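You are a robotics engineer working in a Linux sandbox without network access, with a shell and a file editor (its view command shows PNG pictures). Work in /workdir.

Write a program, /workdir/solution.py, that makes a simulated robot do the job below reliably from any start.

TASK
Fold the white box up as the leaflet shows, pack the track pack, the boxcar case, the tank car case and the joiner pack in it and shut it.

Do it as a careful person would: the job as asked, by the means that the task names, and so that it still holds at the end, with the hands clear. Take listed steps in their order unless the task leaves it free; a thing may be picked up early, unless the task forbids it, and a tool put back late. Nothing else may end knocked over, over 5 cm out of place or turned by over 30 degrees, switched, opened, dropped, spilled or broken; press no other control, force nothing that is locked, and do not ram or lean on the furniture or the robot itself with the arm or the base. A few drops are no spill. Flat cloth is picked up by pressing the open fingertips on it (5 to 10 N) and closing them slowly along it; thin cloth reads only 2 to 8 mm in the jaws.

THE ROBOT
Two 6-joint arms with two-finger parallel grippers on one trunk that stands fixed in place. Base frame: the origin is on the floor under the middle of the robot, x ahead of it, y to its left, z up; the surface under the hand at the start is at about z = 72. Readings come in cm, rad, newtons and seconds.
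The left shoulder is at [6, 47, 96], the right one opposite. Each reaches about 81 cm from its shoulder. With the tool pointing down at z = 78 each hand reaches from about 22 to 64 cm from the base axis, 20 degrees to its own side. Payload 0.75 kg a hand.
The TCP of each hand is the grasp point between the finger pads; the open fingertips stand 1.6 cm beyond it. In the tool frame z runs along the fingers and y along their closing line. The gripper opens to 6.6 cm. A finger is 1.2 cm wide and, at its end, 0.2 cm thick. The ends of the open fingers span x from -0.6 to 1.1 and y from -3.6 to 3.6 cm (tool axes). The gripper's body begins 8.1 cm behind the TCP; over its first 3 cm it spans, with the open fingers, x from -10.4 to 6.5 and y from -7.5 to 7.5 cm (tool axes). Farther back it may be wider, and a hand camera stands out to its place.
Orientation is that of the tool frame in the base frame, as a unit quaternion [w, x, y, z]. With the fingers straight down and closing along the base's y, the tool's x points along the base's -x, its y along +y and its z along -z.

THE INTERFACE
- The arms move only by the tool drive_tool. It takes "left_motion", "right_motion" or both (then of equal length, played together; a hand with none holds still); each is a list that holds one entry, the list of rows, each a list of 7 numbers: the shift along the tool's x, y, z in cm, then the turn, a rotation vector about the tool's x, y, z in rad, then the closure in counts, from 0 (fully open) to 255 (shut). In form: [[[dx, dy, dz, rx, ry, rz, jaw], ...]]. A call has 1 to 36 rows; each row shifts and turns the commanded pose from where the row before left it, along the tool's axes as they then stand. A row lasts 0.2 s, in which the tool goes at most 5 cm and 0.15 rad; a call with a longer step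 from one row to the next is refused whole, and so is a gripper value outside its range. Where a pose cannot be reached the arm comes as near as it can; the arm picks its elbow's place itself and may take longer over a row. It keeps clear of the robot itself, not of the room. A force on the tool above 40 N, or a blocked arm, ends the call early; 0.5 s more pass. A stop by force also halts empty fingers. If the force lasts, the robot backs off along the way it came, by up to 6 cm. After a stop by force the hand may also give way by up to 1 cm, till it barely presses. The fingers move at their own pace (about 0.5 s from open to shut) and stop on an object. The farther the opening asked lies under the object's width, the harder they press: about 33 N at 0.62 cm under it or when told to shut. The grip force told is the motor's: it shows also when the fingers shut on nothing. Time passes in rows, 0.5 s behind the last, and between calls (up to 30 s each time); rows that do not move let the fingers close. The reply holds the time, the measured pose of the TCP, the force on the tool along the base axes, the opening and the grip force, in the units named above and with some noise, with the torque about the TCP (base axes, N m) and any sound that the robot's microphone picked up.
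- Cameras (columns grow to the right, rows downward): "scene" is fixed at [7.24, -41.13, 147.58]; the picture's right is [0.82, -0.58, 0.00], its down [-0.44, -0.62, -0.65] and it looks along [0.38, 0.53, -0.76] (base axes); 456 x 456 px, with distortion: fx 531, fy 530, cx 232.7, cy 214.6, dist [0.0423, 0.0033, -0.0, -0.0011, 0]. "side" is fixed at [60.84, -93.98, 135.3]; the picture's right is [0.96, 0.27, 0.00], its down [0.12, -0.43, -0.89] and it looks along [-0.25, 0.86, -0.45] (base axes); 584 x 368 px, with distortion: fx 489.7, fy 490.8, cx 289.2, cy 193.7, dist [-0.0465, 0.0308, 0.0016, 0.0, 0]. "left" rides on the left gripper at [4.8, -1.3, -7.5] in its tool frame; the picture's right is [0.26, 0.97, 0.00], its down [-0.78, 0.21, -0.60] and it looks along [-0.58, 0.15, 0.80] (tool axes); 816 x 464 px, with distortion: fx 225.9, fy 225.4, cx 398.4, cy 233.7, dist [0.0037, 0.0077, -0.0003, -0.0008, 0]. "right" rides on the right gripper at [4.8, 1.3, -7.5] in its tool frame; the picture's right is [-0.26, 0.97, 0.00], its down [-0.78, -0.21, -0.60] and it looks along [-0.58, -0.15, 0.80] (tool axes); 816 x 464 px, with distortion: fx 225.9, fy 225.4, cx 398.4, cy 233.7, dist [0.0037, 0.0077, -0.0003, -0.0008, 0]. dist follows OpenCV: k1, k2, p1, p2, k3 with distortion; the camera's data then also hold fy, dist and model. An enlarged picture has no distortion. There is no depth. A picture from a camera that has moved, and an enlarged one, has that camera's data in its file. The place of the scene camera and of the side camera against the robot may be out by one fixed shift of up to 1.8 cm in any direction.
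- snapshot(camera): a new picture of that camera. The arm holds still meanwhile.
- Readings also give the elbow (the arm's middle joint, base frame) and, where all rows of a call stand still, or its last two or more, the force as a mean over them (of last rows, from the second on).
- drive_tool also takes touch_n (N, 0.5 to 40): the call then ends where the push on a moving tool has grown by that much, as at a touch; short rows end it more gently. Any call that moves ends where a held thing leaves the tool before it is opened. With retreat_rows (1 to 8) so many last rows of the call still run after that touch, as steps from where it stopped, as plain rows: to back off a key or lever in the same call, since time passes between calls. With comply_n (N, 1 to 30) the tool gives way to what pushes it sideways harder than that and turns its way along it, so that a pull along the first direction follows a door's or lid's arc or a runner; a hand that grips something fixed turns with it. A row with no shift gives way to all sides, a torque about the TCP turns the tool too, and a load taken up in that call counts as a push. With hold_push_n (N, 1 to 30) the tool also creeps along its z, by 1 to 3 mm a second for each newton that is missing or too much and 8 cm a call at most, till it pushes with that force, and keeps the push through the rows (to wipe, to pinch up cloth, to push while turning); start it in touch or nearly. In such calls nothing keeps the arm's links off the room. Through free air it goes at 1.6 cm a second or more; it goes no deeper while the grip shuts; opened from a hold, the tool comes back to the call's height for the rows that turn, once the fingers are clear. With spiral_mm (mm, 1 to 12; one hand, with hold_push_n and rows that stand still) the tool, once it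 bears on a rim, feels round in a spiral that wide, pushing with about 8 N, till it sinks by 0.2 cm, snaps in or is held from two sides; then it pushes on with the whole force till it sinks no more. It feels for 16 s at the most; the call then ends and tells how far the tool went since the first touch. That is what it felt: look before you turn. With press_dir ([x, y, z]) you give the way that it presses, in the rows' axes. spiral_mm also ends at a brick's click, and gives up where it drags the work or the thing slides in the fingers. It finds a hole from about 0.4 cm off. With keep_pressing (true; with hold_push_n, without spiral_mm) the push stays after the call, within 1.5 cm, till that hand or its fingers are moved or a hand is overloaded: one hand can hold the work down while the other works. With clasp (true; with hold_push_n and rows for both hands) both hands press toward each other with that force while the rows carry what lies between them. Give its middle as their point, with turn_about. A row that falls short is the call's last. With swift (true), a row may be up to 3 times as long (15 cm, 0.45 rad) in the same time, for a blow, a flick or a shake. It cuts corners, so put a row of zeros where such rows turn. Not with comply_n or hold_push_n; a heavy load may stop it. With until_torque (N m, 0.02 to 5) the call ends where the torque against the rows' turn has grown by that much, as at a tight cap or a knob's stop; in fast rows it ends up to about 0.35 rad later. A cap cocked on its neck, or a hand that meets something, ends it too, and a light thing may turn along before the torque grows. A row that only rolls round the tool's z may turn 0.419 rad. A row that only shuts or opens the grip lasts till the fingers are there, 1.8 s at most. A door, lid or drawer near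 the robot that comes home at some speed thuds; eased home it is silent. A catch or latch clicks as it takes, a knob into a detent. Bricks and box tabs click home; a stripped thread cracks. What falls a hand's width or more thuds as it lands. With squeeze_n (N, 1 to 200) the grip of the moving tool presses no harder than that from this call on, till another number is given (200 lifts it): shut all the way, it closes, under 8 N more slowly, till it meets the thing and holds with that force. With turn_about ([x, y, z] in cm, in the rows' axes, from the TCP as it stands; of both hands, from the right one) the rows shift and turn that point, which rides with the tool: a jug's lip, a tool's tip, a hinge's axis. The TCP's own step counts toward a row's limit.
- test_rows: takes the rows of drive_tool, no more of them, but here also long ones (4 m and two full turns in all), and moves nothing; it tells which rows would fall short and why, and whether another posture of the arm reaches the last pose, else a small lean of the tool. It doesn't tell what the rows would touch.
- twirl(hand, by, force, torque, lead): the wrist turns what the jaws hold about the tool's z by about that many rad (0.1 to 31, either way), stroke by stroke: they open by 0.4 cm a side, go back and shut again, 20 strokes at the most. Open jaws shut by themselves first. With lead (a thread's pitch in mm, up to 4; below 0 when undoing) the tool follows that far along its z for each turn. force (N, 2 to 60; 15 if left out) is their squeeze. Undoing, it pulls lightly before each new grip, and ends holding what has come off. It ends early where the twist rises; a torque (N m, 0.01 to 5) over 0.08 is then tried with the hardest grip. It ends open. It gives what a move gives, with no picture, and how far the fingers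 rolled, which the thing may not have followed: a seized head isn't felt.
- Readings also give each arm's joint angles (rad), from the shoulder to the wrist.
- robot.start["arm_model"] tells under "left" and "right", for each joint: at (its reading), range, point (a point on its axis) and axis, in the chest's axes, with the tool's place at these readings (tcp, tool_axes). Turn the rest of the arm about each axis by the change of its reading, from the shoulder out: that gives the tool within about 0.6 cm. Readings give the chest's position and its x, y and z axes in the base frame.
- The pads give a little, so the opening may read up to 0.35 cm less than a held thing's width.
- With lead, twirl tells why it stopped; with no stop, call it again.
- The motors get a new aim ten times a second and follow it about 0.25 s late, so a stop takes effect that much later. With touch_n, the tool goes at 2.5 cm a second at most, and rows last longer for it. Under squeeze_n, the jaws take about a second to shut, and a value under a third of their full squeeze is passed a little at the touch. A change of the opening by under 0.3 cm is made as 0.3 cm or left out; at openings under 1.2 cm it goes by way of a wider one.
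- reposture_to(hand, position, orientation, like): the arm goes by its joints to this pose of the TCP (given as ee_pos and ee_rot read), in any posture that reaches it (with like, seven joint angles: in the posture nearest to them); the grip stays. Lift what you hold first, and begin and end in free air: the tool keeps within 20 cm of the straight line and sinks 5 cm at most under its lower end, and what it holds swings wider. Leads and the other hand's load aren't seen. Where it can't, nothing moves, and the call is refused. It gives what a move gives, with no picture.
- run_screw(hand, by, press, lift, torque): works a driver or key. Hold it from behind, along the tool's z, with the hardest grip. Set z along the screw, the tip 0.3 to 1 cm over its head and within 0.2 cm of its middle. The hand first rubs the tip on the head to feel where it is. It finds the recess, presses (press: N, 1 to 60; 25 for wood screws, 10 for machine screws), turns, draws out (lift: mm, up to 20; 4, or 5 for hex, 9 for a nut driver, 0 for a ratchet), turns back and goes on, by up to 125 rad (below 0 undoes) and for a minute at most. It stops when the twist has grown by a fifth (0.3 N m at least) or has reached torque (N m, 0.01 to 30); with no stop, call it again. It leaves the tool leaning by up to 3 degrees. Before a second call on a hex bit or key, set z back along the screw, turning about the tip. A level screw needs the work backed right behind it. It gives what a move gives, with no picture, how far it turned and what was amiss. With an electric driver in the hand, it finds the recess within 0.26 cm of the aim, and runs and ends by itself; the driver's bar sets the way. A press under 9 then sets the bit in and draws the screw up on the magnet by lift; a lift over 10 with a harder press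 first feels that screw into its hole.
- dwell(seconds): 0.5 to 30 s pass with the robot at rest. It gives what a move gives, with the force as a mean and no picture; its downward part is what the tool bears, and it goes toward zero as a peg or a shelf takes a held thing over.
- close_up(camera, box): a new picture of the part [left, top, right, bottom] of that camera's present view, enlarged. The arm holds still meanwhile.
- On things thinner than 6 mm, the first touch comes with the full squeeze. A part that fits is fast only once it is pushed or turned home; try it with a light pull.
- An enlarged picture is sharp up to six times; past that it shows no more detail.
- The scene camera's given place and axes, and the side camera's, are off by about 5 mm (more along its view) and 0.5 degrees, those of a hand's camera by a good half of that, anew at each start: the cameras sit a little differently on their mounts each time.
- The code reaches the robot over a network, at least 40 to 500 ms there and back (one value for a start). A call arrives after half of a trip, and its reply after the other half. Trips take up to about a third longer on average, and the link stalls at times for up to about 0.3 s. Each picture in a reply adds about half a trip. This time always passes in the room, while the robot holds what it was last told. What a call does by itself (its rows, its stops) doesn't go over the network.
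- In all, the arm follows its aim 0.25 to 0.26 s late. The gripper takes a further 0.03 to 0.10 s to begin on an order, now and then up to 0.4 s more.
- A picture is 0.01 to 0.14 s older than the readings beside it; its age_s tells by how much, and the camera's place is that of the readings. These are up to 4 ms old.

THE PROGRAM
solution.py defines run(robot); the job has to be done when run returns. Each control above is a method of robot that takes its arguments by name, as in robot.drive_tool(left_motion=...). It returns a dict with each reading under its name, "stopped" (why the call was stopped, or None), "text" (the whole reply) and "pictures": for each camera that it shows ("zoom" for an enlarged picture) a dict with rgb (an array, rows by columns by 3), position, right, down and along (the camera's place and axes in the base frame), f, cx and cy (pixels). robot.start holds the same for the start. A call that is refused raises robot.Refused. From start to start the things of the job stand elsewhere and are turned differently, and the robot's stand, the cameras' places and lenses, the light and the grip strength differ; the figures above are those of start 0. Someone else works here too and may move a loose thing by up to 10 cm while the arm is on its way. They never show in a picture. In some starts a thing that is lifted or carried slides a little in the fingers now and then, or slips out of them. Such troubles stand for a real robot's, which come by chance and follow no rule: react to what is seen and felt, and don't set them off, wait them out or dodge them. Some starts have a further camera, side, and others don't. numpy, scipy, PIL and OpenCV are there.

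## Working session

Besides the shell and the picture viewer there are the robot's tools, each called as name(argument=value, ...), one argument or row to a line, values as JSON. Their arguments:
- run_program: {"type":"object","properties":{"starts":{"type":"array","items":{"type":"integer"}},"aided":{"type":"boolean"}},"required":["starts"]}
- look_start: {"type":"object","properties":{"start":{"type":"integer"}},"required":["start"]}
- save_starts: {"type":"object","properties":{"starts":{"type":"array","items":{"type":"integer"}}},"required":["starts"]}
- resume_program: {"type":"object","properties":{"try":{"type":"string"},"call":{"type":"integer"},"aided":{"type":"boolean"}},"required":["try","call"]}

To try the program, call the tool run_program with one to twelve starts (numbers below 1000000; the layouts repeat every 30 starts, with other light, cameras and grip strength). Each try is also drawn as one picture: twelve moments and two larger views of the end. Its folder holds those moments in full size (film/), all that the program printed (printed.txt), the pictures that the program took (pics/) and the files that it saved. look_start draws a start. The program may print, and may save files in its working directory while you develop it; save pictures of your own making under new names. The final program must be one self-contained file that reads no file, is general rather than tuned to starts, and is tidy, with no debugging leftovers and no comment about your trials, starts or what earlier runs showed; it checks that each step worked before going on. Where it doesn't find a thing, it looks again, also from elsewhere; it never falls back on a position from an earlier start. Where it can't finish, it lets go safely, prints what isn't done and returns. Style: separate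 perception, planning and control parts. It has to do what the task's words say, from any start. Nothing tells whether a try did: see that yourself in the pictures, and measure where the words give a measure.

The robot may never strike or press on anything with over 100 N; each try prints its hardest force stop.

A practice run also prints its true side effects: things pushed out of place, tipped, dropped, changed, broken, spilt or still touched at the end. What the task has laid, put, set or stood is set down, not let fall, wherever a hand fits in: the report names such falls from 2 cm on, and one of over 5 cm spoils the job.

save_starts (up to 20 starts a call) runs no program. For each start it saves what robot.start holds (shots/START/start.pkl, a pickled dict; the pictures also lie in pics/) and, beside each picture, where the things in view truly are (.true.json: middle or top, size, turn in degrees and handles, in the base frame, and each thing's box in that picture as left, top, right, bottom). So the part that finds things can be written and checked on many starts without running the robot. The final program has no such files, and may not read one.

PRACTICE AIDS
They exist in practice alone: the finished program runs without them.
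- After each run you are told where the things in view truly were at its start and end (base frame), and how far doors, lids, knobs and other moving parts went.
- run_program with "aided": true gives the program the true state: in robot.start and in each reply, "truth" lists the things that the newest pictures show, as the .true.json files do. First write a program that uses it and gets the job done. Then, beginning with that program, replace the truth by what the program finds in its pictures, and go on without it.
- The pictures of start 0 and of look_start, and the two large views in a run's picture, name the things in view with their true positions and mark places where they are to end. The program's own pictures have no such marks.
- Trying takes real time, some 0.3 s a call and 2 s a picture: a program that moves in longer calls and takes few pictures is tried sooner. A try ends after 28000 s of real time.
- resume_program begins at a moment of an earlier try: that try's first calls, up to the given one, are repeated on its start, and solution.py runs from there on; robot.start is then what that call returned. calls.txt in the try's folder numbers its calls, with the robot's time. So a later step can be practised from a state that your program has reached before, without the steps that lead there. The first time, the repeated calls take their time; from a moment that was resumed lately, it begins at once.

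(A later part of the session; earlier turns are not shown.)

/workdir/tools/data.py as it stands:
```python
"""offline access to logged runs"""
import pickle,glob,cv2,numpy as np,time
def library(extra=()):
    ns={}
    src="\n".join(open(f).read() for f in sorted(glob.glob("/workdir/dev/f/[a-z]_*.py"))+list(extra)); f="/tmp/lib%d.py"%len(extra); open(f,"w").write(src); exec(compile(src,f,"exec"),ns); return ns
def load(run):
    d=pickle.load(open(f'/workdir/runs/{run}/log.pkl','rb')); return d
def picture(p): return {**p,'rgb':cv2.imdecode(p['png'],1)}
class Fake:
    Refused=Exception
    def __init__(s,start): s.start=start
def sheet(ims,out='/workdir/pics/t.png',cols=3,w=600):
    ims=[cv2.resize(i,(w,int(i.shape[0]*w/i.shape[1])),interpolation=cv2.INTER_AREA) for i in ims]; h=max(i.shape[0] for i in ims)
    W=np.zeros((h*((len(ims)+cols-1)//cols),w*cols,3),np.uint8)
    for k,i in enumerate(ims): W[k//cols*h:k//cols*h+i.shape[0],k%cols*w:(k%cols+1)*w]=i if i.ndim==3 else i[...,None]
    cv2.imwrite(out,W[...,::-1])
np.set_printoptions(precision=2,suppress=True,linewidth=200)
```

```bash
cd /workdir; cat dev/f/c_planning.py | head -c 29000
```

```text
# ======================================================================================================================
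# Planning
# ======================================================================================================================

JAW = np.array([(0.9, 0.2, 0), (-0.2, 0.2, 0), (1.7, 1.2, -3.5), (-1.4, 1.2, -3.5), (2.5, 2.3, -7), (-2.5, 2.3, -7)])
BODY = np.r_[grid([-2.4, 2.4], [-7.2, 7.2], [-10.5]), grid([-10.4, 6.5], [-2, 2], [-9.7]),
             [(-12, 0, -14), (6.5, 0, -13)], grid([-3.3, 3.3], [-3.3, 3.3], [-15, -22])]
PLACES = grid(np.arange(28, 57, 1.5), np.arange(-8, 42, 2.0), np.arange(-40, 46, 5.0))
EASY, FAIR = 2.5, 0.9
# The creases of the box as it stands open.
UPRIGHT = {**dict.fromkeys(PANELS, 90), 'back wall': 37, 'lid': 8, 'lid flap': 50}
# Where the packs are meant to lie in the box: u, v and turn.
PLAN = {'track pack': (-5.0, 0.0, 90), 'boxcar case': (-0.15, -2.35, 90), 'tank car case': (4.9, -2.35, 90),
        'joiner pack': (2.4, 4.5, 0)}


def hand_points(w):
    jaw = JAW + [0, w / 2, 0]
    return np.r_[jaw, jaw * [1, -1, 1], BODY]


def leaning(box, lean, side=0.0):
    """Closing along v, with the fingers pointing toward +v by `lean` and toward +u by `side`."""
    return box.R @ turn(Y, -side) @ turn(X, lean) @ DOWN


def lifted(goal, height):
    return {**goal, 'p': goal['p'] + height * Z}


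def backed(goal, distance):
    return {**goal, 'p': goal['p'] - distance * goal['R'][:, 2]}


def apart(hands, other):
    """Roughly how far each of a stack of hands (as points) is from another hand."""
    return np.linalg.norm(hands[..., None, :] - other, axis=-1).min((1, 2)) - 4


def crowding(goals, other):
    """By how much a hand at any of these goals comes too near to the other hand at its goal."""
    hands = np.array([goal['p'] + hand_points(goal.get('w', 0)) @ goal['R'].T for goal in [other, *goals]])
    return max(0, 0.3 - apart(hands[1:], hands[0]).min())


class Way:
    """One way for the hands to do a step. `poses` lists, arm by arm, the poses that decide whether it can be done."""

    cost, limit = 0.0, EASY

    def __init__(self, **choices):
        vars(self).update(choices)

    @classmethod
    def all(cls, **choices):
        return [cls(**dict(zip(choices, values))) for values in itertools.product(*choices.values())]


class Drag(Way):
    """The open fingertips press on the flat blank to drag it."""

    def pose(self, box, z=0.1):
        return dict(p=box.at(0, 5, z), R=box.R @ turn(Z, self.spin) @ DOWN, w=OPEN)

    def poses(self, box):
        return [(self.arm, [self.pose(box, 6), self.pose(box)])]


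class Push(Way):
    """The open fingertips stand at an edge of the board, just above the table, to push the board or to stop it."""

    @property
    def cost(self):
        return abs(self.tilt - 10) / 100

    @property
    def inward(self):
        return turn(Z, self.board.place[2] + self.edge) @ X

    def pose(self, depth=0.0, z=0.0):
        (far, wide), sideways = np.roll(self.board.size[:2], self.edge // 90) / 2, cross(Z, self.inward)
        point = self.board.place * [1, 1, 0] + (depth - far) * self.inward + self.along * (wide - 4) * sideways
        R = tool(self.flip * sideways, turn(sideways, -self.tilt) @ -Z)
        tip = JAW[:2] @ R.T
        return dict(p=point - (tip @ self.inward).max() * self.inward + (z + 0.2 - tip[:, 2].min()) * Z, R=R, w=OPEN)

    def depth(self):
        """How far the fingertips have got beyond where the edge was."""
        return (self.arm.pose()[0] - self.pose()['p']) @ self.inward

    def reaches(self):
        return [self.pose(-1, 6), self.pose(-1), self.pose(self.distance)]


class Pinch(Way):
    """The jaws hold a standing side wall (`side` is 1 for the right one); `roll` lifts that side of the box."""

    @property
    def cost(self):
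        return abs(self.lean) / 60 + 0.2 * (self.arm.name == 'right')

    def pose(self, box, z=3.3, roll=0.0):
        raised = turn(box.R[:, 1], -self.side * roll)
        return dict(p=box.at(-9.1 * self.side, self.v) + raised @ box.R @ [18.2 * self.side, 0, z],
                    R=raised @ box.R @ turn(X, self.lean) @ tool(self.flip * X))

    def poses(self, box):
        return [(self.arm, [dict(self.pose(box, z), w=3.0) for z in (7.5, 3.3)])]


class Straddle(Way):
    """One fingertip holds the card down inside a crease that lies on the table; the other one bends the flap up."""

    @property
    def cost(self):
        return abs(self.along) / 20 + 0.8 * (self.arm.name == 'right')

    def aim(self, box):
        _, pivot, out, outline = PANELS[self.name]
        self.length = ((np.array(outline) - pivot) @ out).max()
        self.out = box.R @ [*out, 0]
        self.axis = cross(self.out, Z)
        self.crease = box.at(*pivot) + self.along * self.axis
        return self

    def tool(self, roll):
        return turn(self.axis, roll) @ tool(self.flip * self.out)

    def pose(self, inside, roll, span, z=0.0):
        """The inner fingertip stands `inside` the crease, the outer one `span` from it along the ray at `roll`."""
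        ray = turn(self.axis, roll) @ self.out
        return dict(p=self.crease - inside * self.out + z * Z + ray * span / 2, R=self.tool(roll))

    def release(self, inside, roll, span):
        """The jaws open to `span`, then all the way as the hand stands up and stops pressing."""
        return [dict(self.pose(inside, roll, span), w=span), dict(self.pose(inside, 1, OPEN), w=OPEN),
                dict(self.pose(inside, 1, OPEN, 0.6), F=0 * Z)]

    def poses(self, box):
        self.aim(box)
        keys = ((0.7, -3, OPEN, 7), (0.7, -3, OPEN, 0), (1.2, 16, 6, 0), (2.5, 26, 4.5, 0), (3.3, 36, 3, 0),
                (1.2, 46, 5.8, 0), (3.3, 46, 1, 0))
        return [(self.arm, [dict(self.pose(*key), w=key[2]) for key in keys])]


class Pin(Way):
    """The shut fingertips hold the flat front flap down, away from the ears on `side`."""

    @property
    def cost(self):
        return self.tilt / 100

    def pose(self, box):
        R = box.R @ turn(Z, self.toward) @ turn(Y, -self.tilt) @ DOWN
        return dict(p=box.at(-7.2 * self.side, -17.8, 0.2), R=R, w=0.0)

    def poses(self, box):
        return [(self.arm, [lifted(self.pose(box), 6), self.pose(box)])]


class Twist(Way):
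    """The jaws hold an ear from above and swing it round its crease, while the other hand pins the box."""

    def cost(self):
        swing = [self.pose(Box(), angle) for angle in range(-30, 161, 10)]
        return self.pin.cost + crowding(swing, self.pin.pose(Box()))

    @property
    def name(self):
        return f"{'right' if self.side > 0 else 'left'} {'back' if self.end > 0 else 'front'} ear"

    def pose(self, box, angle, z=3.3):
        way = box.R @ [-self.side * sind(angle), self.end * cosd(angle), 0]
        return dict(p=box.at(9.1 * self.side, 8.22 * self.end, z) + 4.3 * way, R=tool(self.flip * cross(Z, way)))

    def poses(self, box):
        swing = [dict(self.pose(box, *key), w=2.5) for key in ((-33, 7.5), (-33,), (30,), (95,), (164,))]
        return [(self.arm, swing), *self.pin.poses(box)]


class Curl(Way):
    """The left hand holds the box by its right wall; the right one curls the front flap over and squeezes it home.

    Each key: the share of the way from the box's first place to its second, u and v (from the crease) and z of the
    inner fingertip, the tool's lean and side tilt, and the opening.
    """

    UNDER = (0, 5.5, -12.5, 2.0, 45, 0, 0), (0, 5.5, -9.9, 2.0, 45, 0, 0)
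    RISE = ((0, 5, -9, 3, 45, 0, 0), (0.15, 4, -7.5, 4.3, 45, 0, 0), (0.4, 3, -5.5, 6.2, 45, 0, 1.5),
            (0.7, 1.5, -3, 7.8, 45, 0, 3))
    OVER = ((1, 0, -0.3, 8.6, 45, 0, 4.6), (1, 0, 1.4, 8.3, 45, 0, 4.6), (1, 0, 2.8, 7.3, 45, 0, 4.6),
            (1, 0, 3.5, 5.4, 40, 0.23, 4.7), (1, 0, 3.3, 3.8, 25, 0.55, 3.75), (1, 0, 2.9, 2.4, 10, 0.9, 3.05),
            (1, 0, 2.4, 1.8, 0, 1, 2.5))
    TILT = 16

    def cost(self):
        near = crowding([self.pose(Box(), key) for key in self.RISE + self.OVER], self.pinch.pose(Box()))
        return abs(self.tilt - 22) / 15 + self.pinch.cost + near

    def pose(self, box, key):
        _, u, v, z, lean, side, w = key
        R = leaning(box, lean, side * self.tilt)
        return dict(p=box.at(u, v - 8.45, z) - R[:, 1] * w / 2, R=R, w=w)

    def jaws(self, box, w, z):
        return self.pose(box, (1, 0, w - 0.08, z, 0, 1, w))

    def poses(self, box):
        if self.first:
            held = [dict(self.pinch.pose(box, 7.5), w=3.0)]
            held += [dict(self.pinch.pose(box, roll=roll), w=0.0) for roll in (0, self.TILT)]
            return [(self.pinch.arm, held), (self.arm, [self.pose(box, key) for key in self.UNDER])]
        keys = [self.pose(box, key) for key in self.OVER[::2]] + [self.jaws(box, 2.5, 0.9)]
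        return [(self.pinch.arm, [dict(self.pinch.pose(box, z), w=3.0) for z in (3.3, 7.5)]), (self.arm, keys)]


class Lid(Way):
    """A way in which the left hand's shut fingertips push the lid from behind."""

    @staticmethod
    def push(box, wall, lid):
        lean = np.interp(wall + lid, [30, 90, 180], [-62, -50, -25])
        return dict(p=box.but({'back wall': wall, 'lid': lid}).on('lid', 0, 27, -0.2), R=leaning(box, lean), w=0.0)

    def behind(self, box):
        """Where these fingertips come down, beyond the lid's end."""
        return dict(self.push(box, 0, 0), p=box.at(*self.BEHIND))


class Scoop(Lid):
    """The right hand pitches the box by its front wall, so that the left one gets under the lid."""

    BEHIND, PITCH = (0, 37, 4.5), 16

    @property
    def cost(self):
        return abs(self.tilt - 25) / 15

    def clamp(self, box, pitch=0.0, z=2.8):
        pitched = turn(box.R[:, 0], pitch)
        return dict(p=box.at(0, -8.5) + pitched @ box.R @ [0, 0.3, z], R=pitched @ leaning(box, 0, self.tilt))

    def poses(self, box):
        pushes = [self.behind(box)] + [self.push(box, *key) for key in ((20, 0), (55, 0), (90, 0), (90, 25))]
        clamps = [dict(self.clamp(box, *key), w=2.5) for key in ((0, 7.5), (0, 2.8), (self.PITCH, 2.8))]
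        return [(self.left, pushes), (self.right, clamps)]


class Shut(Lid):
    """The left hand lowers the lid and straddles its hinge; the right one bends the tuck flap in and presses.

    `gape` is the lid's angle above the level.
    """

    BEHIND = 0, 32, 6

    @property
    def cost(self):
        return self.tilt / 40

    def stop(self, box, v=-8.7, z=3.6):
        return dict(p=box.at(0, v, z), R=leaning(box, 50), w=0.0)

    @staticmethod
    def hinge(box, gape=26):
        shape = box.but({'back wall': 87, 'lid': 93 - gape})
        front, rear = shape.on('lid', 0, 19, -HALF_CARD), shape.on('back wall', 0, 12.05, -HALF_CARD)
        _, v, z = (front - rear) @ box.R
        return dict(p=(front + rear) / 2, R=leaning(box, -np.degrees(np.arctan2(z, -v))), w=np.hypot(v, z))

    def astride(self, box, lean, w):
        """With the front fingertip where `hinge` has it."""
        goal, R = self.hinge(box), leaning(box, lean)
        return dict(p=goal['p'] - goal['R'][:, 1] * goal['w'] / 2 + R[:, 1] * w / 2, R=R, w=w)

    def vee(self, box, gape, tuck, wall=86.3):
        shape = box.but({'back wall': wall, 'lid': 180 - wall - gape, 'lid flap': tuck})
        top, front = shape.on('lid', 0, 27, -HALF_CARD), shape.on('lid flap', 0, 32.8, -HALF_CARD)
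        _, v, z = (top - front) @ box.R
        R = box.R @ turn(X, np.degrees(np.arctan2(z, v))) @ turn(Y, -self.tilt) @ DOWN
        return dict(p=(top + front) / 2, R=R, w=np.hypot(v, z))

    def press(self, box, lean, w, sink=0.0):
        """With the upper fingertip where the last `vee` has it."""
        goal, R = self.vee(box, 11.5, 106), box.R @ turn(X, lean) @ turn(Y, -self.tilt) @ DOWN
        return dict(p=goal['p'] + goal['R'][:, 1] * goal['w'] / 2 - R[:, 1] * w / 2 - sink * Z, R=R, w=w)

    def poses(self, box):
        pushes = [self.behind(box)] + [self.push(box, *key) for key in ((20, 0), (90, 0), (90, 40), (90, 74))]
        pushes += [self.astride(box, -8, 0.0), self.astride(box, -8, OPEN), self.hinge(box)]
        touch = self.vee(box, 23, min(47, box['lid flap'] or 47))
        tucks = [self.stop(box), self.stop(box, -14, 12.5), backed(touch, 4), touch, self.vee(box, 11.5, 106)]
        return [(self.left, pushes), (self.right, tucks + [self.press(box, 15, 6.5, 2.3)])]


class Stow(Way):
    """A pack is taken from above, to be set down at a spot (u, v) in the box, turned by `spin`.

    The fingers lean along the pack by `lean`. For more reach, they are tilted across it by `roll`.
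    """

    DEPTH, CARRY = 0.8, 11.0

    @property
    def width(self):
        return self.pack.size[1 if self.spin else 0]

    @property
    def cost(self):
        scrapes = self.lean * self.flip > 30 or self.width * sind(abs(self.roll)) > 1.5
        return abs(self.lean) / 100 + abs(self.roll) / 12 + 0.4 * (self.arm.name == 'left') + 9 * scrapes

    def fits(self):
        """Whether the pack comes to lie as planned, and the fingers clear the front and the back of the box."""
        swept = abs(self.spot[1] - np.sign(self.lean) * (4.5 * sind(abs(self.lean)) + 2) / cosd(self.lean))
        return self.spin == PLAN[self.name][2] and abs(self.lean) <= 30 and abs(self.roll) <= 15 and swept <= 7.6

    def take(self, z=0.0, pack=None):
        (x, y, yaw), base = (pack or self.pack).place, (pack or self.pack).base
        R = turn(Z, yaw - self.spin + self.half) @ turn(Y, self.roll) @ turn(X, self.lean) @ tool(self.flip * X)
        play = 1.0 if base == FLOOR else 2.2
        return dict(p=np.array([x, y, base + self.DEPTH + z]), R=R, w=min(OPEN, self.width + play))

    def put(self, box):
        return dict(p=box.at(*self.spot, FLOOR + self.DEPTH), R=box.R @ turn(X, self.lean) @ tool(self.flip * X))

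    def laid(self, box):
        return self.pack.at(box.at(*self.spot) + (box['yaw'] + self.spin) * Z, FLOOR)

    def load(self):
        """Points around the held pack, in the tool's frame."""
        goal = self.take()
        return (self.pack.outline()[::4] * [1, 1, 0] + (self.pack.base - 1.5) * Z - goal['p']) @ goal['R']

    def winding(self, box):
        """How far the wrist has to roll between taking the pack and setting it down."""
        take, put = (self.arm.kin.inverse(goal['p'], goal['R']) for goal in (self.take(), self.put(box)))
        return np.nan_to_num(abs(take[5] - put[5]))

    def reaches(self):
        return [self.take(z) for z in (0, 3, 6, self.CARRY)]

    def poses(self, box):
        return [(self.arm, [dict(lifted(self.put(box), z), w=self.width + 0.6) for z in (self.CARRY, 5, 0)])]


def footprint(pack, box):
    """The middle and the half size of the upright rectangle round a pack, in the box's frame."""
    points = box.local(pack.outline())[:, :2]
    return (points.max(0) + points.min(0)) / 2, np.ptp(points, axis=0) / 2


def leeway(middle, half):
    """How far such a rectangle keeps from where the wings, the tuck flap and the back ears need room."""
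    return (np.array([8.2, 7.7]) - half - np.abs(middle - [0, 0.3])).min(-1)


def planned(name):
    """The rectangle that a pack is meant to take up."""
    *middle, spin = PLAN[name]
    return np.array(middle), PACKS[name].size[[1, 0] if spin else [0, 1]] / 2


def stray(name, pack, box):
    """How far a pack's rectangle differs from the planned one."""
    return np.abs(np.subtract(footprint(pack, box), planned(name))).sum()


def layout(packed, box):
    """Spots for the packs that are not in the box yet, near to the planned ones, and the least gap that they leave."""
    names = [name for name in PACKS if name not in packed]
    middles, halves = np.array([planned(name) for name in names]).reshape(-1, 2, 2).swapaxes(0, 1)
    spots, chance = middles, np.random.default_rng(0)
    for spread in 5, 3, 1.5, 0.8, 0.4, 0.2, 0.1:
        tries = np.r_[[spots], spots + spread * chance.normal(size=(20000, *spots.shape))]
        others, gaps = [footprint(pack, box) for pack in packed.values()], [np.full(len(tries), EASY)]
        for middle, half in zip(np.swapaxes(tries, 0, 1), halves):
            gaps += [leeway(middle, half), *((np.abs(middle - m) - half - h).max(-1) for m, h in others)]
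            others.append((middle, half))
        strain = np.maximum(1.1 - np.array(gaps), 0)
        best = np.argmin((strain ** 2).sum(0) + 0.02 * np.linalg.norm(tries - middles, axis=2).sum(1))
        spots = tries[best]
    return dict(zip(names, spots)), np.array(gaps)[:, best].min()


class Room:
    """What stands around the work: table edge, wall, leaflet, board, packs and the robot's own deck."""

    def __init__(self, edge, wall, leaflet):
        self.edge, self.wall, self.leaflet, self.slabs = edge, wall, Box(*leaflet), {}

    def packed(self):
        return {name: slab for name, slab in self.slabs.items() if slab.base == FLOOR}

    def unpacked(self):
        return [name for name in PACKS if name not in self.packed()]

    def gaps(self, points, ignore=()):
        """Roughly how far each point is from the nearest of these things, but for the packs in the box."""
        x, y, z = np.moveaxis(points, -1, 0)
        a, b, _ = np.moveaxis(self.leaflet.local(points), -1, 0)
        deck = np.maximum(x - 18, z - 11.7)
        gaps = [np.where((z < 5.8) & (x > 9), np.maximum(deck, 1), deck), self.wall - y,
                np.maximum(np.maximum(0.45 * z - 0.9 * a, np.abs(b) - 21), z - 26.5)]
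        gaps += [np.maximum(slab.outside(points), 2 * (z - slab.top))
                 for name, slab in self.slabs.items() if name not in ignore and slab.base != FLOOR]
        return np.min(gaps, 0)

    def ease(self, arm, p, R, w, ignore=()):
        """How much room an arm has in each of a stack of poses (cm, or 0.1 rad at its joints), and its joints."""
        q = arm.kin.inverse(p, R)
        ease = np.minimum(np.minimum(10 * arm.kin.margin(q), 1.3 * arm.kin.slack(q)), EASY)
        fine = ease > -0.5
        points = p[fine][:, None] + hand_points(w) @ np.swapaxes(R[fine], 1, 2)
        footing = np.where(points[..., 2] < 0.5, points[..., 0] - self.edge, EASY)
        ease[fine] = np.minimum(ease[fine], np.minimum(self.gaps(points, ignore), footing).min(1, initial=EASY))
        return ease, q

    def rate(self, way, places, paths, ignore=()):
        """How well a way would do with the frame of its paths at each of these places."""
        ratings = np.full(len(places), EASY if way.cost < EASY else -1)
        spins = Rotation.from_euler('z', places[:, 2:], degrees=True).as_matrix()
        for arm, goals in paths:
            last = np.full((len(places), 6), np.nan)
            for goal in goals:
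                live = np.flatnonzero(ratings > -0.5)
                p = spins[live] @ goal['p'] + places[live] * [1, 1, 0]
                ease, q = self.ease(arm, p, spins[live] @ goal['R'], goal['w'], ignore)
                ratings[live] = np.minimum(ratings[live], np.where((np.abs(q - last[live]) > 2.3).any(1), -1, ease))
                last[live] = q
        return np.minimum(np.where(ratings > 0, ratings * (1 - way.cost / EASY), ratings - way.cost), way.limit)

    def fitness(self, way, box, places=None):
        """How well a way would do with the box at each of these places, or where it is."""
        ratings = self.rate(way, box.place[None] if places is None else places, way.poses(box.moved((0, 0, 0))))
        return ratings[0] if places is None else ratings

    def holding(self, box):
        """This room with the open box among the things that stand in it."""
        room = copy.copy(self)
        room.slabs = {**self.slabs, 'box': Slab((18.6, 17.2, 5.3), place=box.place),
                      'lid': Slab((18, 18, 17), place=box.at(0, 19) + box['yaw'] * Z)}
        return room

    def access(self, way, moves=np.zeros((1, 3))):
        """How well a way can get at its pack, after each of these shifts and turns of it."""
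        middle = way.pack.place * [1, 1, 0]
        goals = [{**goal, 'p': goal['p'] - middle} for goal in way.reaches()]
        ignore = self.slabs if way.pack.base == FLOOR else ['board', way.name]
        return self.rate(way, middle + moves, [(way.arm, goals)], ignore)

    def finger_room(self, way, box):
        """How far the open fingers keep from the walls and from the other packs, as they take a pack in the box."""
        goal = way.take()
        points = goal['p'] + hand_points(goal['w']) @ goal['R'].T
        points = points[points[:, 2] < 5.3]
        gaps = [pack.outside(points[points[:, 2] < pack.top]).min()
                for name, pack in self.packed().items() if name != way.name]
        return min([leeway(box.local(points)[:, :2], 0).min() + 0.6, *gaps])

    def relaying(self, grasps, stows):
        """How well a pack can be laid elsewhere for one of the stows to take it, by which grasp, and the pack there."""
        name, pack = grasps[0].name, grasps[0].pack
        places = grid(np.arange(22, 64, 1.5), np.arange(-24, 26, 1.5), [0])
        places = around(pack.place[2] * Z, (0, 0, 180), (1, 1, 22.5))[:, None] + places
        places = places.reshape(-1, 3)
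        rims = placed(pack.rim()[::3], places) * [1, 1, 0]
        beside = self.slabs['board'].outside(rims)
        on_board, corner = beside.max(1) < -0.8, (self.edge + 2, self.slabs['board'].outline()[:, 1].min())
        on_table = (beside.min(1) > 1.5) & (rims[..., :2] > corner).all((1, 2))
        fine = np.flatnonzero((on_board | on_table) & (self.gaps(rims, [name, 'board']).min(1) > 2))
        moves = places[fine] - pack.place
        gains = np.max([self.access(stow, moves) for stow in stows], 0).clip(max=1.5)
        gains -= np.linalg.norm(moves[:, :2], axis=1) / 40
        fine, gains = fine[gains > 0], gains[gains > 0]
        if not len(fine):
            return 0.0, None, None
        merit = np.minimum(gains, [self.access(grasp, places[fine] - pack.place) for grasp in grasps])
        way, best = np.unravel_index((merit + 0.1 * gains).argmax(), merit.shape)
        return merit[way, best], grasps[way], pack.at(places[fine[best]], BOARD.top * on_board[fine[best]])

    def push(self, ways, direction, point):
        """Of the ways to push the board, an easy one in about this direction and near to this point."""
        ways = [way for way in ways if way.inward @ unit(direction) > 0.5]
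        merits = [min(1, self.rate(way, np.zeros((1, 3)), [(way.arm, way.reaches())], self.slabs)[0])
                  * (way.inward @ direction) / np.linalg.norm(way.pose()['p'] - point + 4 * Z) for way in ways]
        if max(merits) < 0:
            raise Trouble('no hand can reach the board')
        return ways[np.argmax(merits)]

    def ample(self, needs, box):
        """Whether there is a place for the box that meets the needs with ease."""
        places = PLACES[self.space(box, PLACES) > 0.8]
        for ways in needs:
            places = places[self.best(ways, box, places) > 1.1] if len(places) else places
        return len(places) > 0

    def best(self, ways, box, places=None):
        return np.max([self.fitness(way, box, places) for way in ways], 0)

    def choose(self, ways, box):
        ratings = [self.fitness(way, box) for way in ways]
        if max(ratings, default=-1) < 0:
            raise Trouble('no hand can reach the work')
        return ways[np.argmax(ratings)]

    def space(self, box, places):
        """How much room the box itself has at each place."""
        points = border(box.moved((0, 0, 0)))[::3]
        gaps = piecewise(lambda some: self.gaps(placed(points, some)).min(1), places)
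        return np.minimum(gaps, places[:, 0] - self.edge - 4)

    def standing(self, needs, box):
        """How well the needs (each a list of ways to choose from) are met with the box where it is."""
        return min(self.space(box, box.place[None])[0] + 1, *(self.best(ways, box) for ways in needs))

    def prospects(self, box, needs, movers, places):
        """Those of the places that meet the needs, and how well, counting the move to each of them."""
        if isinstance(movers[0], Drag):
            places = np.unique(places * [1, 1, 0] + box['yaw'] * Z, axis=0)
        ratings = self.space(box, places) + 1
        for ways in needs:
            ratings = np.minimum(ratings, self.best(ways, box, places))
            places, ratings = places[ratings > 0], ratings[ratings > 0]
            if not len(places):
                return places, ratings
        reaches = [np.minimum(self.fitness(way, box), self.fitness(way, box, places)) for way in movers]
        cramp = max(0, 1.5 - self.space(box, box.place[None])[0])
        spaces = [self.space(box, places + (box.place - places) * t) + cramp * t + 0.4 * (t > 0)
                  for t in (0, 0.25, 0.5, 0.75)]
        return places, np.min([ratings, 2 * np.max(reaches, 0), *spaces], 0)

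    def site(self, box, needs, movers, wishes=(), near=None, staying=0.4):
        """Where the box should be to meet the needs, and if it can the wishes too."""
        places, ratings = self.prospects(box, needs, movers, PLACES)
        if len(places) and ratings.max() < 1.5:
            finer = [around(place, (1, 1.5, 2.5), (0.5, 0.5, 2.5)) for place in places[np.argsort(-ratings)[:6]]]
            places, ratings = self.prospects(box, needs, movers, np.concatenate([places, *finer]))
        places, ratings = np.r_[[box.place], places], np.r_[self.standing(needs, box), ratings]
        if ratings.max() <= 0:
            raise Trouble('there is no room for the next step')
        distances = np.linalg.norm((places - (box.place if near is None else near)) * [1, 1, 0.3], axis=1)
        merit = np.minimum(ratings, 2) - distances / 40
        merit[0] += staying * min(1, 1.5 * ratings[0])
        for wish in filter(None, wishes):
            merit += 0.4 * (ratings > 1.2) * (self.best(wish, box, places) > FAIR)
        return places[np.argmax(np.where(ratings > 0, merit, -np.inf))]


def overhead(hands, box, gap):
    """Whether each of a stack of hands (as points) keeps `gap` above whatever of the box is near it."""
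    tall = border(box)[::3]
    tall = tall[tall[:, 2] > hands[..., 2].min() - gap]
    near = np.linalg.norm(hands[..., None, :2] - tall[:, :2], axis=-1) < 7
    return ~(near & (hands[..., None, 2] < tall[:, 2] + gap)).any((1, 2))


def route(room, box, arm, goal, other, load=()):
    """Goals that lead a hand up, across by its joints and down to the goal, clear of the room, box and other hand."""
    w, middle = goal.get('w', arm.w), np.array([35, 28 if arm.name == 'left' else -24])
    shape = np.array([*hand_points(max(w, arm.w)), *load])

    def above(p, R, height, inward):
        for extra in (0, 2, 4, 7, 11):
            point = np.r_[p[:2] + inward * (middle - p[:2]), max(p[2], height)] + extra * unit(arm.kin.shoulder - p)
            q = arm.kin.inverse(point, R)
            if arm.kin.margin(q) > -0.02:
                return [dict(q=q, w=w)]
        return []

    def clearance(stops):
        path = [a['q'] + (b['q'] - a['q']) * t for a, b in zip(stops, stops[1:]) for t in np.linspace(0, 1, 9)]
        hands = np.array([p + shape @ R.T for p, R in map(arm.kin.forward, path)])
        gap = min(room.gaps(hands).min(), hands[..., 2].min() - 3, apart(hands, other).min(), 1.5)
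        return gap - 2 * (not overhead(hands, box, 1.5).all())

    ends, options = ((arm.p, arm.R), (goal['p'], goal['R'])), []
    for height, inward in (7, 0), (10, 0), (15, 0), (12, 0.4), (22, 0), (22, 0.4), (22, 0.8), (29, 0.4), (29, 0.8):
        stops = above(*ends[0], height, 0) + above(*ends[1], height, 0)
        if len(stops) == 2:
            stops[1:1] = [stop for end in ends if inward for stop in above(*end, height, inward)]
            options.append((clearance(stops) - 0.01 * len(options), stops))
            if options[-1][0] > 1.2:
                break
    if not options:
        raise Trouble(f'the {arm.name} hand finds no way to {np.round(goal["p"])}')
    first, *rest = max(options, key=lambda option: option[0])[1]
    return [dict(p=arm.kin.forward(first['q'])[0], F=0 * Z), *rest, goal]


class Lookouts:
    """Poses from which an arm can look at the table."""

    def __init__(self, arm, room):
        p = grid(np.arange(24, 63, 6.0), np.arange(-34, 56, 6.0), (9.5, 16, 23, 30))
        bearings = Rotation.from_euler('z', np.arctan2(*(p - arm.kin.shoulder).T[1::-1])[:, None]).as_matrix()
        stances = [turn(Z, swing) @ turn(Y, -tilt) @ DOWN @ turn(Z, spin) for spin in range(-150, 151, 50)
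                   for tilt, swing in ((0, 0), (25, 0), (25, 55), (25, -55), (45, 0), (45, 35), (45, -35))]
        p, R = np.tile(p, (len(stances), 1)), np.concatenate([bearings @ stance for stance in stances])
        ease, q = room.ease(arm, p, R, OPEN)
        hands = p[:, None] + hand_points(OPEN) @ np.swapaxes(R, 1, 2)
        fine = (ease > 2) & (hand
```

```bash
cd /workdir; cat dev/f/c_planning.py | tail -c +29001; cat tools/trace.py; cat tools/dump.py
```

```text
s[..., 2].min(1) > 7.5) & (np.abs(q[:, 3]) < 1.3)
        self.arm, self.p, self.R, self.q, self.hands = arm, p[fine], R[fine], q[fine], hands[fine]

    def sights(self, points, sample):
        """From each pose: the lines of sight to these points, and which of them a view like `sample` would show."""
        position, axes = self.arm.eye.seat
        lines = (points - (self.p + self.R @ position)[:, None]).astype(np.float32)
        camera = np.float32(0), np.eye(3, dtype=np.float32)
        pixels = sample.project(lines @ (self.R @ axes).astype(np.float32), camera)
        inner = np.pad(~sample.hidden[12:-12, 12:-12], 12)
        return lines, sample.pick(inner, pixels)

    def seconds(self, q):
        change = np.abs(self.q - q)
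        return np.maximum(3 * change[:, :3].sum(1), change[:, 3:].sum(1))

    def pick(self, merit, box, taken):
        """The best pose that keeps off the box and off the other hand."""
        for k in np.argsort(-merit)[:600]:
            if overhead(self.hands[k:k + 1], box, 2.5)[0] and apart(self.hands[k:k + 1], taken)[0] > 8:
                return k
        raise Trouble(f'the {self.arm.name} hand has nowhere to look from')

    def goals(self, picks):
        return [dict(p=self.p[k], R=self.R[k], w=OPEN) for k in picks]

    def varied(self, box, sample, count):
        """Views of the flat blank in postures as unlike as can be."""
        _, seen = self.sights(placed(flat_outline()[0][::3], box.place[None])[0], sample)
        counts = seen.sum(1) * (self.p[:, 2] < 25)
        fine = np.flatnonzero(counts >= min(24, np.percentile(counts, 92)))
        q = self.q[fine] * [2, 2, 2, 1, 1, 0.6]
        picks = [np.linalg.norm(q - q.mean(0), axis=1).argmin()]
        while len(picks) < count:
            picks.append(np.linalg.norm(q[:, None] - q[picks], axis=2).min(1).argmax())
        rest, order = list(fine[picks]), []
        while rest:
            order.append(rest.pop(self.seconds(self.q[order[-1]] if order else self.arm.q)[rest].argmin()))
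        return self.goals(order)

    def telling(self, box, names, sample, taken, earlier):
        """Two more overviews that tell most about the box's place and the named creases, for the way that they take."""
        use = np.flatnonzero((RIM | family(['wall top', 'lid'])) & ~buried(box))[::4]
        points, R = border(box)[use], frames(box)[0][BORDER_PANEL[use]]
        outs = np.einsum('nij,nj->ni', R, BORDER_OUT[use])
        nudges = {'x': 0.1, 'y': 0.1, 'yaw': 0.5, **dict.fromkeys(names, 1.5)}
        motions = np.float32([border(box.but({key: box[key] + size}))[use] - points for key, size in nudges.items()])
        lines, seen = self.sights(points, sample)
        ranges, planes = np.linalg.norm(lines, axis=2), np.cross(lines, np.cross(outs, R[..., 2]).astype(np.float32))
        level = (np.abs(R[:, 2, 2]) > 0.6) & ((lines * R[..., 2]).sum(2) * np.sign(R[:, 2, 2]) < -0.4 * ranges)
        seen &= (ranges > 17) & (level | RIM[use] & ((lines * outs).sum(2) < -0.45 * ranges))
        gains = seen / np.hypot(ranges / 300, 0.1) / (np.linalg.norm(planes, axis=2) + 0.3 * ranges)
        J = np.einsum('cni,kni->ckn', planes * gains[..., None], motions)
        facts, known, picks = J @ np.swapaxes(J, 1, 2), np.eye(len(nudges)), []
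        overview = 6 * (seen * np.minimum(1, 35 / ranges)).mean(1)
        for _ in range(2):
            merit = overview + np.linalg.slogdet(known + facts)[1] * 3 / len(nudges)
            merit -= 0.3 * self.seconds(self.q[picks[-1]] if picks else self.arm.q)
            for p in [*earlier, *self.p[picks]]:
                merit[np.linalg.norm(self.p - p, axis=1) < 10] = -np.inf
            picks.append(self.pick(merit, box, taken))
            known = known + facts[picks[-1]]
        return self.goals(picks)

    def over(self, points, box, sample, taken, count):
        """Steep views of as many of these points as can be had, from places apart."""
        lines, seen = self.sights(points, sample)
        ranges, picks = np.linalg.norm(lines, axis=2), []
        worth = seen * (-lines[..., 2] / ranges) * np.minimum(1, 28 / ranges)
        need = np.ones(len(points))
        for _ in range(count):
            merit = worth @ need / len(points) - 0.015 * self.seconds(self.q[picks[-1]] if picks else self.arm.q)
            for k in picks:
                merit[np.linalg.norm(self.p - self.p[k], axis=1) < 10] = -np.inf
            picks.append(self.pick(merit, box, taken))
            need = need * (1 - 0.6 * worth[picks[-1]])
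        return self.goals(picks)


class Repertoire:
    """All the ways to choose from, step by step."""

    def __init__(self, left, right):
        self.left, self.right, self.arms = left, right, (left, right)

    def movers(self, box):
        sides = [side for side, name in ((1, 'right side'), (-1, 'left side')) if box[name] > 70]
        if not sides:
            return Drag.all(arm=self.arms, spin=(0, 90, 180, 270))
        if box['back wall'] + box['lid'] > 70:
            return Pinch.all(arm=self.arms, side=sides, v=[-4], lean=(25, 40), flip=(1, -1))
        return Pinch.all(arm=self.arms, side=sides, v=(-4, 4), lean=(0, -25, 25), flip=(1, -1))

    def straddles(self, name):
        span = 5 if name == 'lid flap' else 3
        return Straddle.all(arm=self.arms, name=[name], along=(0, -span, span), flip=(1, -1))

    def twists(self, side, end):
        bearings = (45, 70) if side > 0 else (60, 85, 110, 130)
        pins = Pin.all(arm=[self.right], side=[side], toward=bearings, tilt=(20, 35, 48))
        return Twist.all(arm=[self.left], side=[side], end=[end], flip=(1, -1), pin=pins)

    def curls(self, first, pinches=None):
        pinches = pinches or Pinch.all(arm=[self.left], side=[1], v=(3, 5), lean=[0], flip=(1, -1))
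        return Curl.all(arm=[self.right], first=[first], pinch=pinches, tilt=(22,) if first else (22, 30))

    def scoops(self):
        return Scoop.all(left=[self.left], right=[self.right], tilt=(25, 35))

    def shuts(self):
        return Shut.all(left=[self.left], right=[self.right], tilt=(0, 12, 24))

    @staticmethod
    def pushes(arm, board, distance):
        return Push.all(arm=[arm], board=[board], distance=[distance], edge=(0, 90, 180, 270),
                        along=np.linspace(-1, 1, 9), tilt=(0, 10, 20), flip=(1, -1))

    def stows(self, name, pack, spot):
        return Stow.all(arm=self.arms, name=[name], pack=[pack], spot=[spot], spin={PLAN[name][2], 90}, flip=(1, -1),
                        half=(0, 180), lean=(0, 15, -15, 30, -30, 45, -45, 52, -52), roll=(0, 8, -8, 15, -15, 22, -22))

    def puts(self, name, pack, spot):
        return [way for way in self.stows(name, pack, spot) if not way.roll and way.fits()]

    def loading(self):
        """What is needed of the place where the box is packed and then shut."""
        return [self.shuts(), *(self.puts(name, pack, PLAN[name][:2])[::2] for name, pack in PACKS.items())]


"""trace.py run first last : true box state call by call"""
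import sys; sys.path.insert(0,'/workdir/tools')
from data import *
d=load(sys.argv[1])
for i in range(int(sys.argv[2]),int(sys.argv[3])+1):
    l=d['log'][i-1]; r=l['reply']; T={t['name'].replace('white box ',''):t for t in r.get('truth') or []}
    b=T.get('white box')
    s=' '.join('%s %.1f'%(''.join(w[0] for w in k.split()),v['now']) for k,v in T.items() if 'now' in v and k in sys.argv[4:])
    print(i,l['name'][:5],[k[0] for k in l['args'] if k.endswith('motion')],'t%.0f'%r.get('t',0),b and (b['centre'],b['yaw'],b['tilt']),s,np.round(r.get('left_ee_pos',[])),np.round(r.get('right_ee_pos',[])),(r.get('stopped') or '')[:60])
"""dump.py run first last : calibrated fingertip in the box frame, force, width"""
import sys; sys.path.insert(0,'/workdir/tools')
from data import *
import re
L=library(); globals().update(L)
def arms_of(d):
    st=dict(d['start']); st['pictures']={c:{**p,'rgb':None} for c,p in st['pictures'].items()}
    rig=Rig(Fake(st)); S=d['states'][0]
    for a in rig.arms: a.eye.mount=S['arms'][a.name]['mount']; a.eye.learn(S['arms'][a.name]['values']); a.eye.grey=S['arms'][a.name]['grey']
    return rig
def box_at(d,n):
    c=[o for o in d['obs'] if o['n1']<=n and (o['got'] or o['true'])]
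    s=(c[-1]['got'] or c[-1]['true']) if c else d['states'][0]['box']
    return Box(s['x'],s['y'],s['yaw'],s)
def dump(run,idx,d=None):
    d=d or load(run); rig=arms_of(d); box=box_at(d,idx[0]); print(run,'box',box.place)
    for i in idx:
        l=d['log'][i-1]; r=l['reply']
        if 't' not in r: continue
        rig.reply=r
        for a in rig.arms:
            if a.name+'_motion' not in l['args'] and l['name']=='drive_tool': continue
            p,R=a.pose(); z=R[:,2]@box.R; n=len(l['args'].get(a.name+'_motion',[[]])[0])
            note=r['stopped'] or ''
            m=re.search(r'[^.]*out of reach[^\n]*',r['text']); note+=m[0][:200] if m else ''
            print(i,a.name[0],'r%d'%n,box.local(p).round(2),'lean %.0f %.0f'%tuple(np.degrees(np.arcsin(z[:2]))),'F',(np.array(r[a.name+'_force'])@box.R).round(),'w',r[a.name+'_grip_width'],r[a.name+'_finger_force'],l['args'].get('squeeze_n',''),note[:230],''.join(re.findall('heard.*',r['text'])))
if __name__=='__main__':
    dump(sys.argv[1],range(int(sys.argv[2]),int(sys.argv[3])+1))
```

```bash
cd /workdir; OMP_NUM_THREADS=1 python3 tools/trace.py 068_start119 905 921 2>&1 | cut -c1-200 | head -60; sed -n 905,922p runs/068_start119/calls.txt | cut -c1-200
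```

```text
905 snaps [] t0 ([32.2, 13.8, 72.1], 5.0, 0)  [] [] 
906 drive ['l'] t2436 ([32.2, 13.8, 72.1], 5.0, 0)  [36.  8. 97.] [ 28. -36.  99.] 
907 snaps [] t0 ([32.2, 13.8, 72.1], 5.0, 0)  [] [] 
908 drive ['l'] t2447 ([32.2, 13.8, 72.1], 5.0, 0)  [ 34.  42. 100.] [ 28. -36.  99.] 
909 drive ['l'] t2450 ([32.2, 13.8, 72.1], 5.0, 0)  [29. 47. 99.] [ 28. -36.  99.] 
910 drive ['r'] t2456 ([32.2, 13.8, 72.1], 5.0, 0)  [29. 47. 99.] [35.  0. 82.] 
911 snaps [] t0 ([32.2, 13.8, 72.1], 5.0, 0)  [] [] 
912 drive ['r'] t2458 ([32.2, 13.8, 72.1], 5.0, 0)  [29. 47. 99.] [35.  2. 79.] 
913 drive ['r'] t2459 ([32.2, 13.8, 72.1], 5.0, 0)  [29. 47. 99.] [34.  2. 78.] 
914 drive ['r'] t2460 ([32.2, 13.8, 72.1], 5.0, 0)  [29. 47. 99.] [34.  2. 78.] 
915 drive ['r'] t2462 ([32.2, 13.8, 72.1], 5.0, 0)  [29. 47. 99.] [34.  4. 77.] 
916 drive ['r'] t2463 ([32.2, 13.8, 72.1], 5.0, 0)  [29. 47. 99.] [34.  4. 77.] 
917 drive ['r'] t2464 ([32.2, 13.8, 72.1], 5.0, 0)  [29. 47. 99.] [34.  4. 77.] 
918 drive ['l'] t2471 ([32.2, 13.9, 72.1], 5.0, 0)  [30. 47. 79.] [34.  4. 77.] 
919 drive ['l'] t2473 ([32.2, 13.9, 72.1], 5.0, 0)  [30. 45. 75.] [34.  4. 77.] stopped in row 6 (left hand): the force on the tool passed i
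920 drive ['l'] t2475 ([32.2, 13.9, 72.1], 5.0, 0)  [30. 51. 78.] [34.  4. 77.] 
921 drive ['r'] t2477 ([32.1, 14.8, 72.1], 5.0, 0)  [30. 51. 78.] [35. -1. 83.] 
905 2432.7 s snapshot
906 2435.6 s drive_tool
907 2435.9 s snapshot
908 2446.6 s drive_tool
909 2449.6 s drive_tool
910 2456.4 s drive_tool
911 2456.7 s snapshot
912 2458.3 s drive_tool
913 2459.3 s drive_tool
914 2460.3 s drive_tool
915 2461.7 s drive_tool
916 2462.8 s drive_tool
917 2463.8 s drive_tool
918 2470.6 s drive_tool
919 2472.6 s drive_tool
920 2474.8 s drive_tool
921 2477.0 s drive_tool
922 2478.0 s reposture_to
```

```bash
cd /workdir; OMP_NUM_THREADS=1 python3 tools/trace.py 068_start119 690 702 "back wall" lid 2>&1 | cut -c1-200; OMP_NUM_THREADS=1 python3 tools/trace.py 068_start119 905 921 "back wall" lid 2>&1 | cut -c1-200 | head -60; OMP_NUM_THREADS=1 python3 tools/dump.py 068_start119 916 921
```

```text
690 drive ['l'] t1926 ([31.3, 14.6, 72.3], 4.0, 1) l 21.5 [31. 19. 90.] [32.  5. 76.] 
691 dwell [] t1936 ([31.3, 14.6, 72.2], 4.0, 0) l 22.1 [31. 19. 90.] [32.  5. 76.] 
692 drive ['l'] t1944 ([31.2, 14.6, 72.1], 4.0, 0) l 8.2 [29. 45. 78.] [32.  5. 76.] 
693 drive ['l'] t1946 ([31.2, 14.7, 72.1], 4.0, 0)  [28. 53. 77.] [32.  5. 76.] 
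694 drive ['r'] t1949 ([31.2, 14.7, 72.1], 4.0, 0)  [28. 53. 77.] [29.  5. 81.] 
695 drive ['r'] t1957 ([31.2, 14.7, 72.1], 4.0, 0) l 8.2 bw 38.4 [28. 53. 77.] [ 34. -28.  98.] 
696 drive ['r'] t1960 ([31.2, 14.7, 72.1], 4.0, 0) l 8.2 bw 38.4 [28. 53. 77.] [ 28. -36.  99.] 
697 drive ['l'] t1968 ([31.2, 14.7, 72.1], 4.0, 0) l 8.2 bw 38.4 [ 36.  39. 104.] [ 28. -36.  99.] 
698 snaps [] t0 ([31.2, 14.7, 72.1], 4.0, 0) l 8.2 bw 38.4 [] [] 
699 drive ['l'] t1973 ([31.2, 14.7, 72.1], 4.0, 0) l 8.2 bw 38.4 [ 29.  20. 104.] [ 28. -36.  99.] 
700 snaps [] t0 ([31.2, 14.7, 72.1], 4.0, 0) l 8.2 bw 38.4 [] [] 
701 drive ['l'] t1990 ([31.2, 14.7, 72.1], 4.0, 0) bw 38.4 [41. 11. 82.] [ 28. -36.  99.] 
702 snaps [] t0 ([31.2, 14.7, 72.1], 4.0, 0) bw 38.4 [] [] 
905 snaps [] t0 ([32.2, 13.8, 72.1], 5.0, 0) bw 10.0 [] [] 
906 drive ['l'] t2436 ([32.2, 13.8, 72.1], 5.0, 0) bw 10.0 [36.  8. 97.] [ 28. -36.  99.] 
907 snaps [] t0 ([32.2, 13.8, 72.1], 5.0, 0) bw 10.0 [] [] 
908 drive ['l'] t2447 ([32.2, 13.8, 72.1], 5.0, 0) l 5.5 bw 10.0 [ 34.  42. 100.] [ 28. -36.  99.] 
909 drive ['l'] t2450 ([32.2, 13.8, 72.1], 5.0, 0) l 5.5 bw 10.0 [29. 47. 99.] [ 28. -36.  99.] 
910 drive ['r'] t2456 ([32.2, 13.8, 72.1], 5.0, 0)  [29. 47. 99.] [35.  0. 82.] 
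911 snaps [] t0 ([32.2, 13.8, 72.1], 5.0, 0)  [] [] 
912 drive ['r'] t2458 ([32.2, 13.8, 72.1], 5.0, 0)  [29. 47. 99.] [35.  2. 79.] 
913 drive ['r'] t2459 ([32.2, 13.8, 72.1], 5.0, 0)  [29. 47. 99.] [34.  2. 78.] 
914 drive ['r'] t2460 ([32.2, 13.8, 72.1], 5.0, 0)  [29. 47. 99.] [34.  2. 78.] 
915 drive ['r'] t2462 ([32.2, 13.8, 72.1], 5.0, 0)  [29. 47. 99.] [34.  4. 77.] 
916 drive ['r'] t2463 ([32.2, 13.8, 72.1], 5.0, 0)  [29. 47. 99.] [34.  4. 77.] 
917 drive ['r'] t2464 ([32.2, 13.8, 72.1], 5.0, 0)  [29. 47. 99.] [34.  4. 77.] 
918 drive ['l'] t2471 ([32.2, 13.9, 72.1], 5.0, 0) l 5.5 [30. 47. 79.] [34.  4. 77.] 
919 drive ['l'] t2473 ([32.2, 13.9, 72.1], 5.0, 0) l 5.5 [30. 45. 75.] [34.  4. 77.] stopped in row 6 (left hand): the force on the tool passed i
920 drive ['l'] t2475 ([32.2, 13.9, 72.1], 5.0, 0) l 5.5 [30. 51. 78.] [34.  4. 77.] 
921 drive ['r'] t2477 ([32.1, 14.8, 72.1], 5.0, 0) l 5.6 [30. 51. 78.] [35. -1. 83.] 
068_start119 box [32.32 14.    5.36]
916 r r1 [ 0.12 -8.78  3.54] lean 0 50 F [-5. -8.  5.] w 0.0 12.1   
917 r r1 [-0.02 -8.74  3.46] lean 0 50 F [ 0. -0. -5.] w 0.0 12.2   
918 l r30 [ 0.68 32.26  6.28] lean 0 -62 F [-3. -1.  4.] w 0.0 0.1   
919 l r36 [ 1.03 29.57  2.55] lean 1 -62 F [2. 0. 2.] w 0.0 0.0  stopped in row 6 (left hand): the force on the tool passed its limit at 62 N (the readings are from after the stop); the commanded pose is now the measured one 
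920 l r7 [ 1.03 35.83  6.06] lean 1 -62 F [-1. -2. -5.] w 2.02 0.0   
921 r r7 [  0.16 -13.59   9.27] lean 0 51 F [ 6.  6. -5.] w 2.02 0.1   
```

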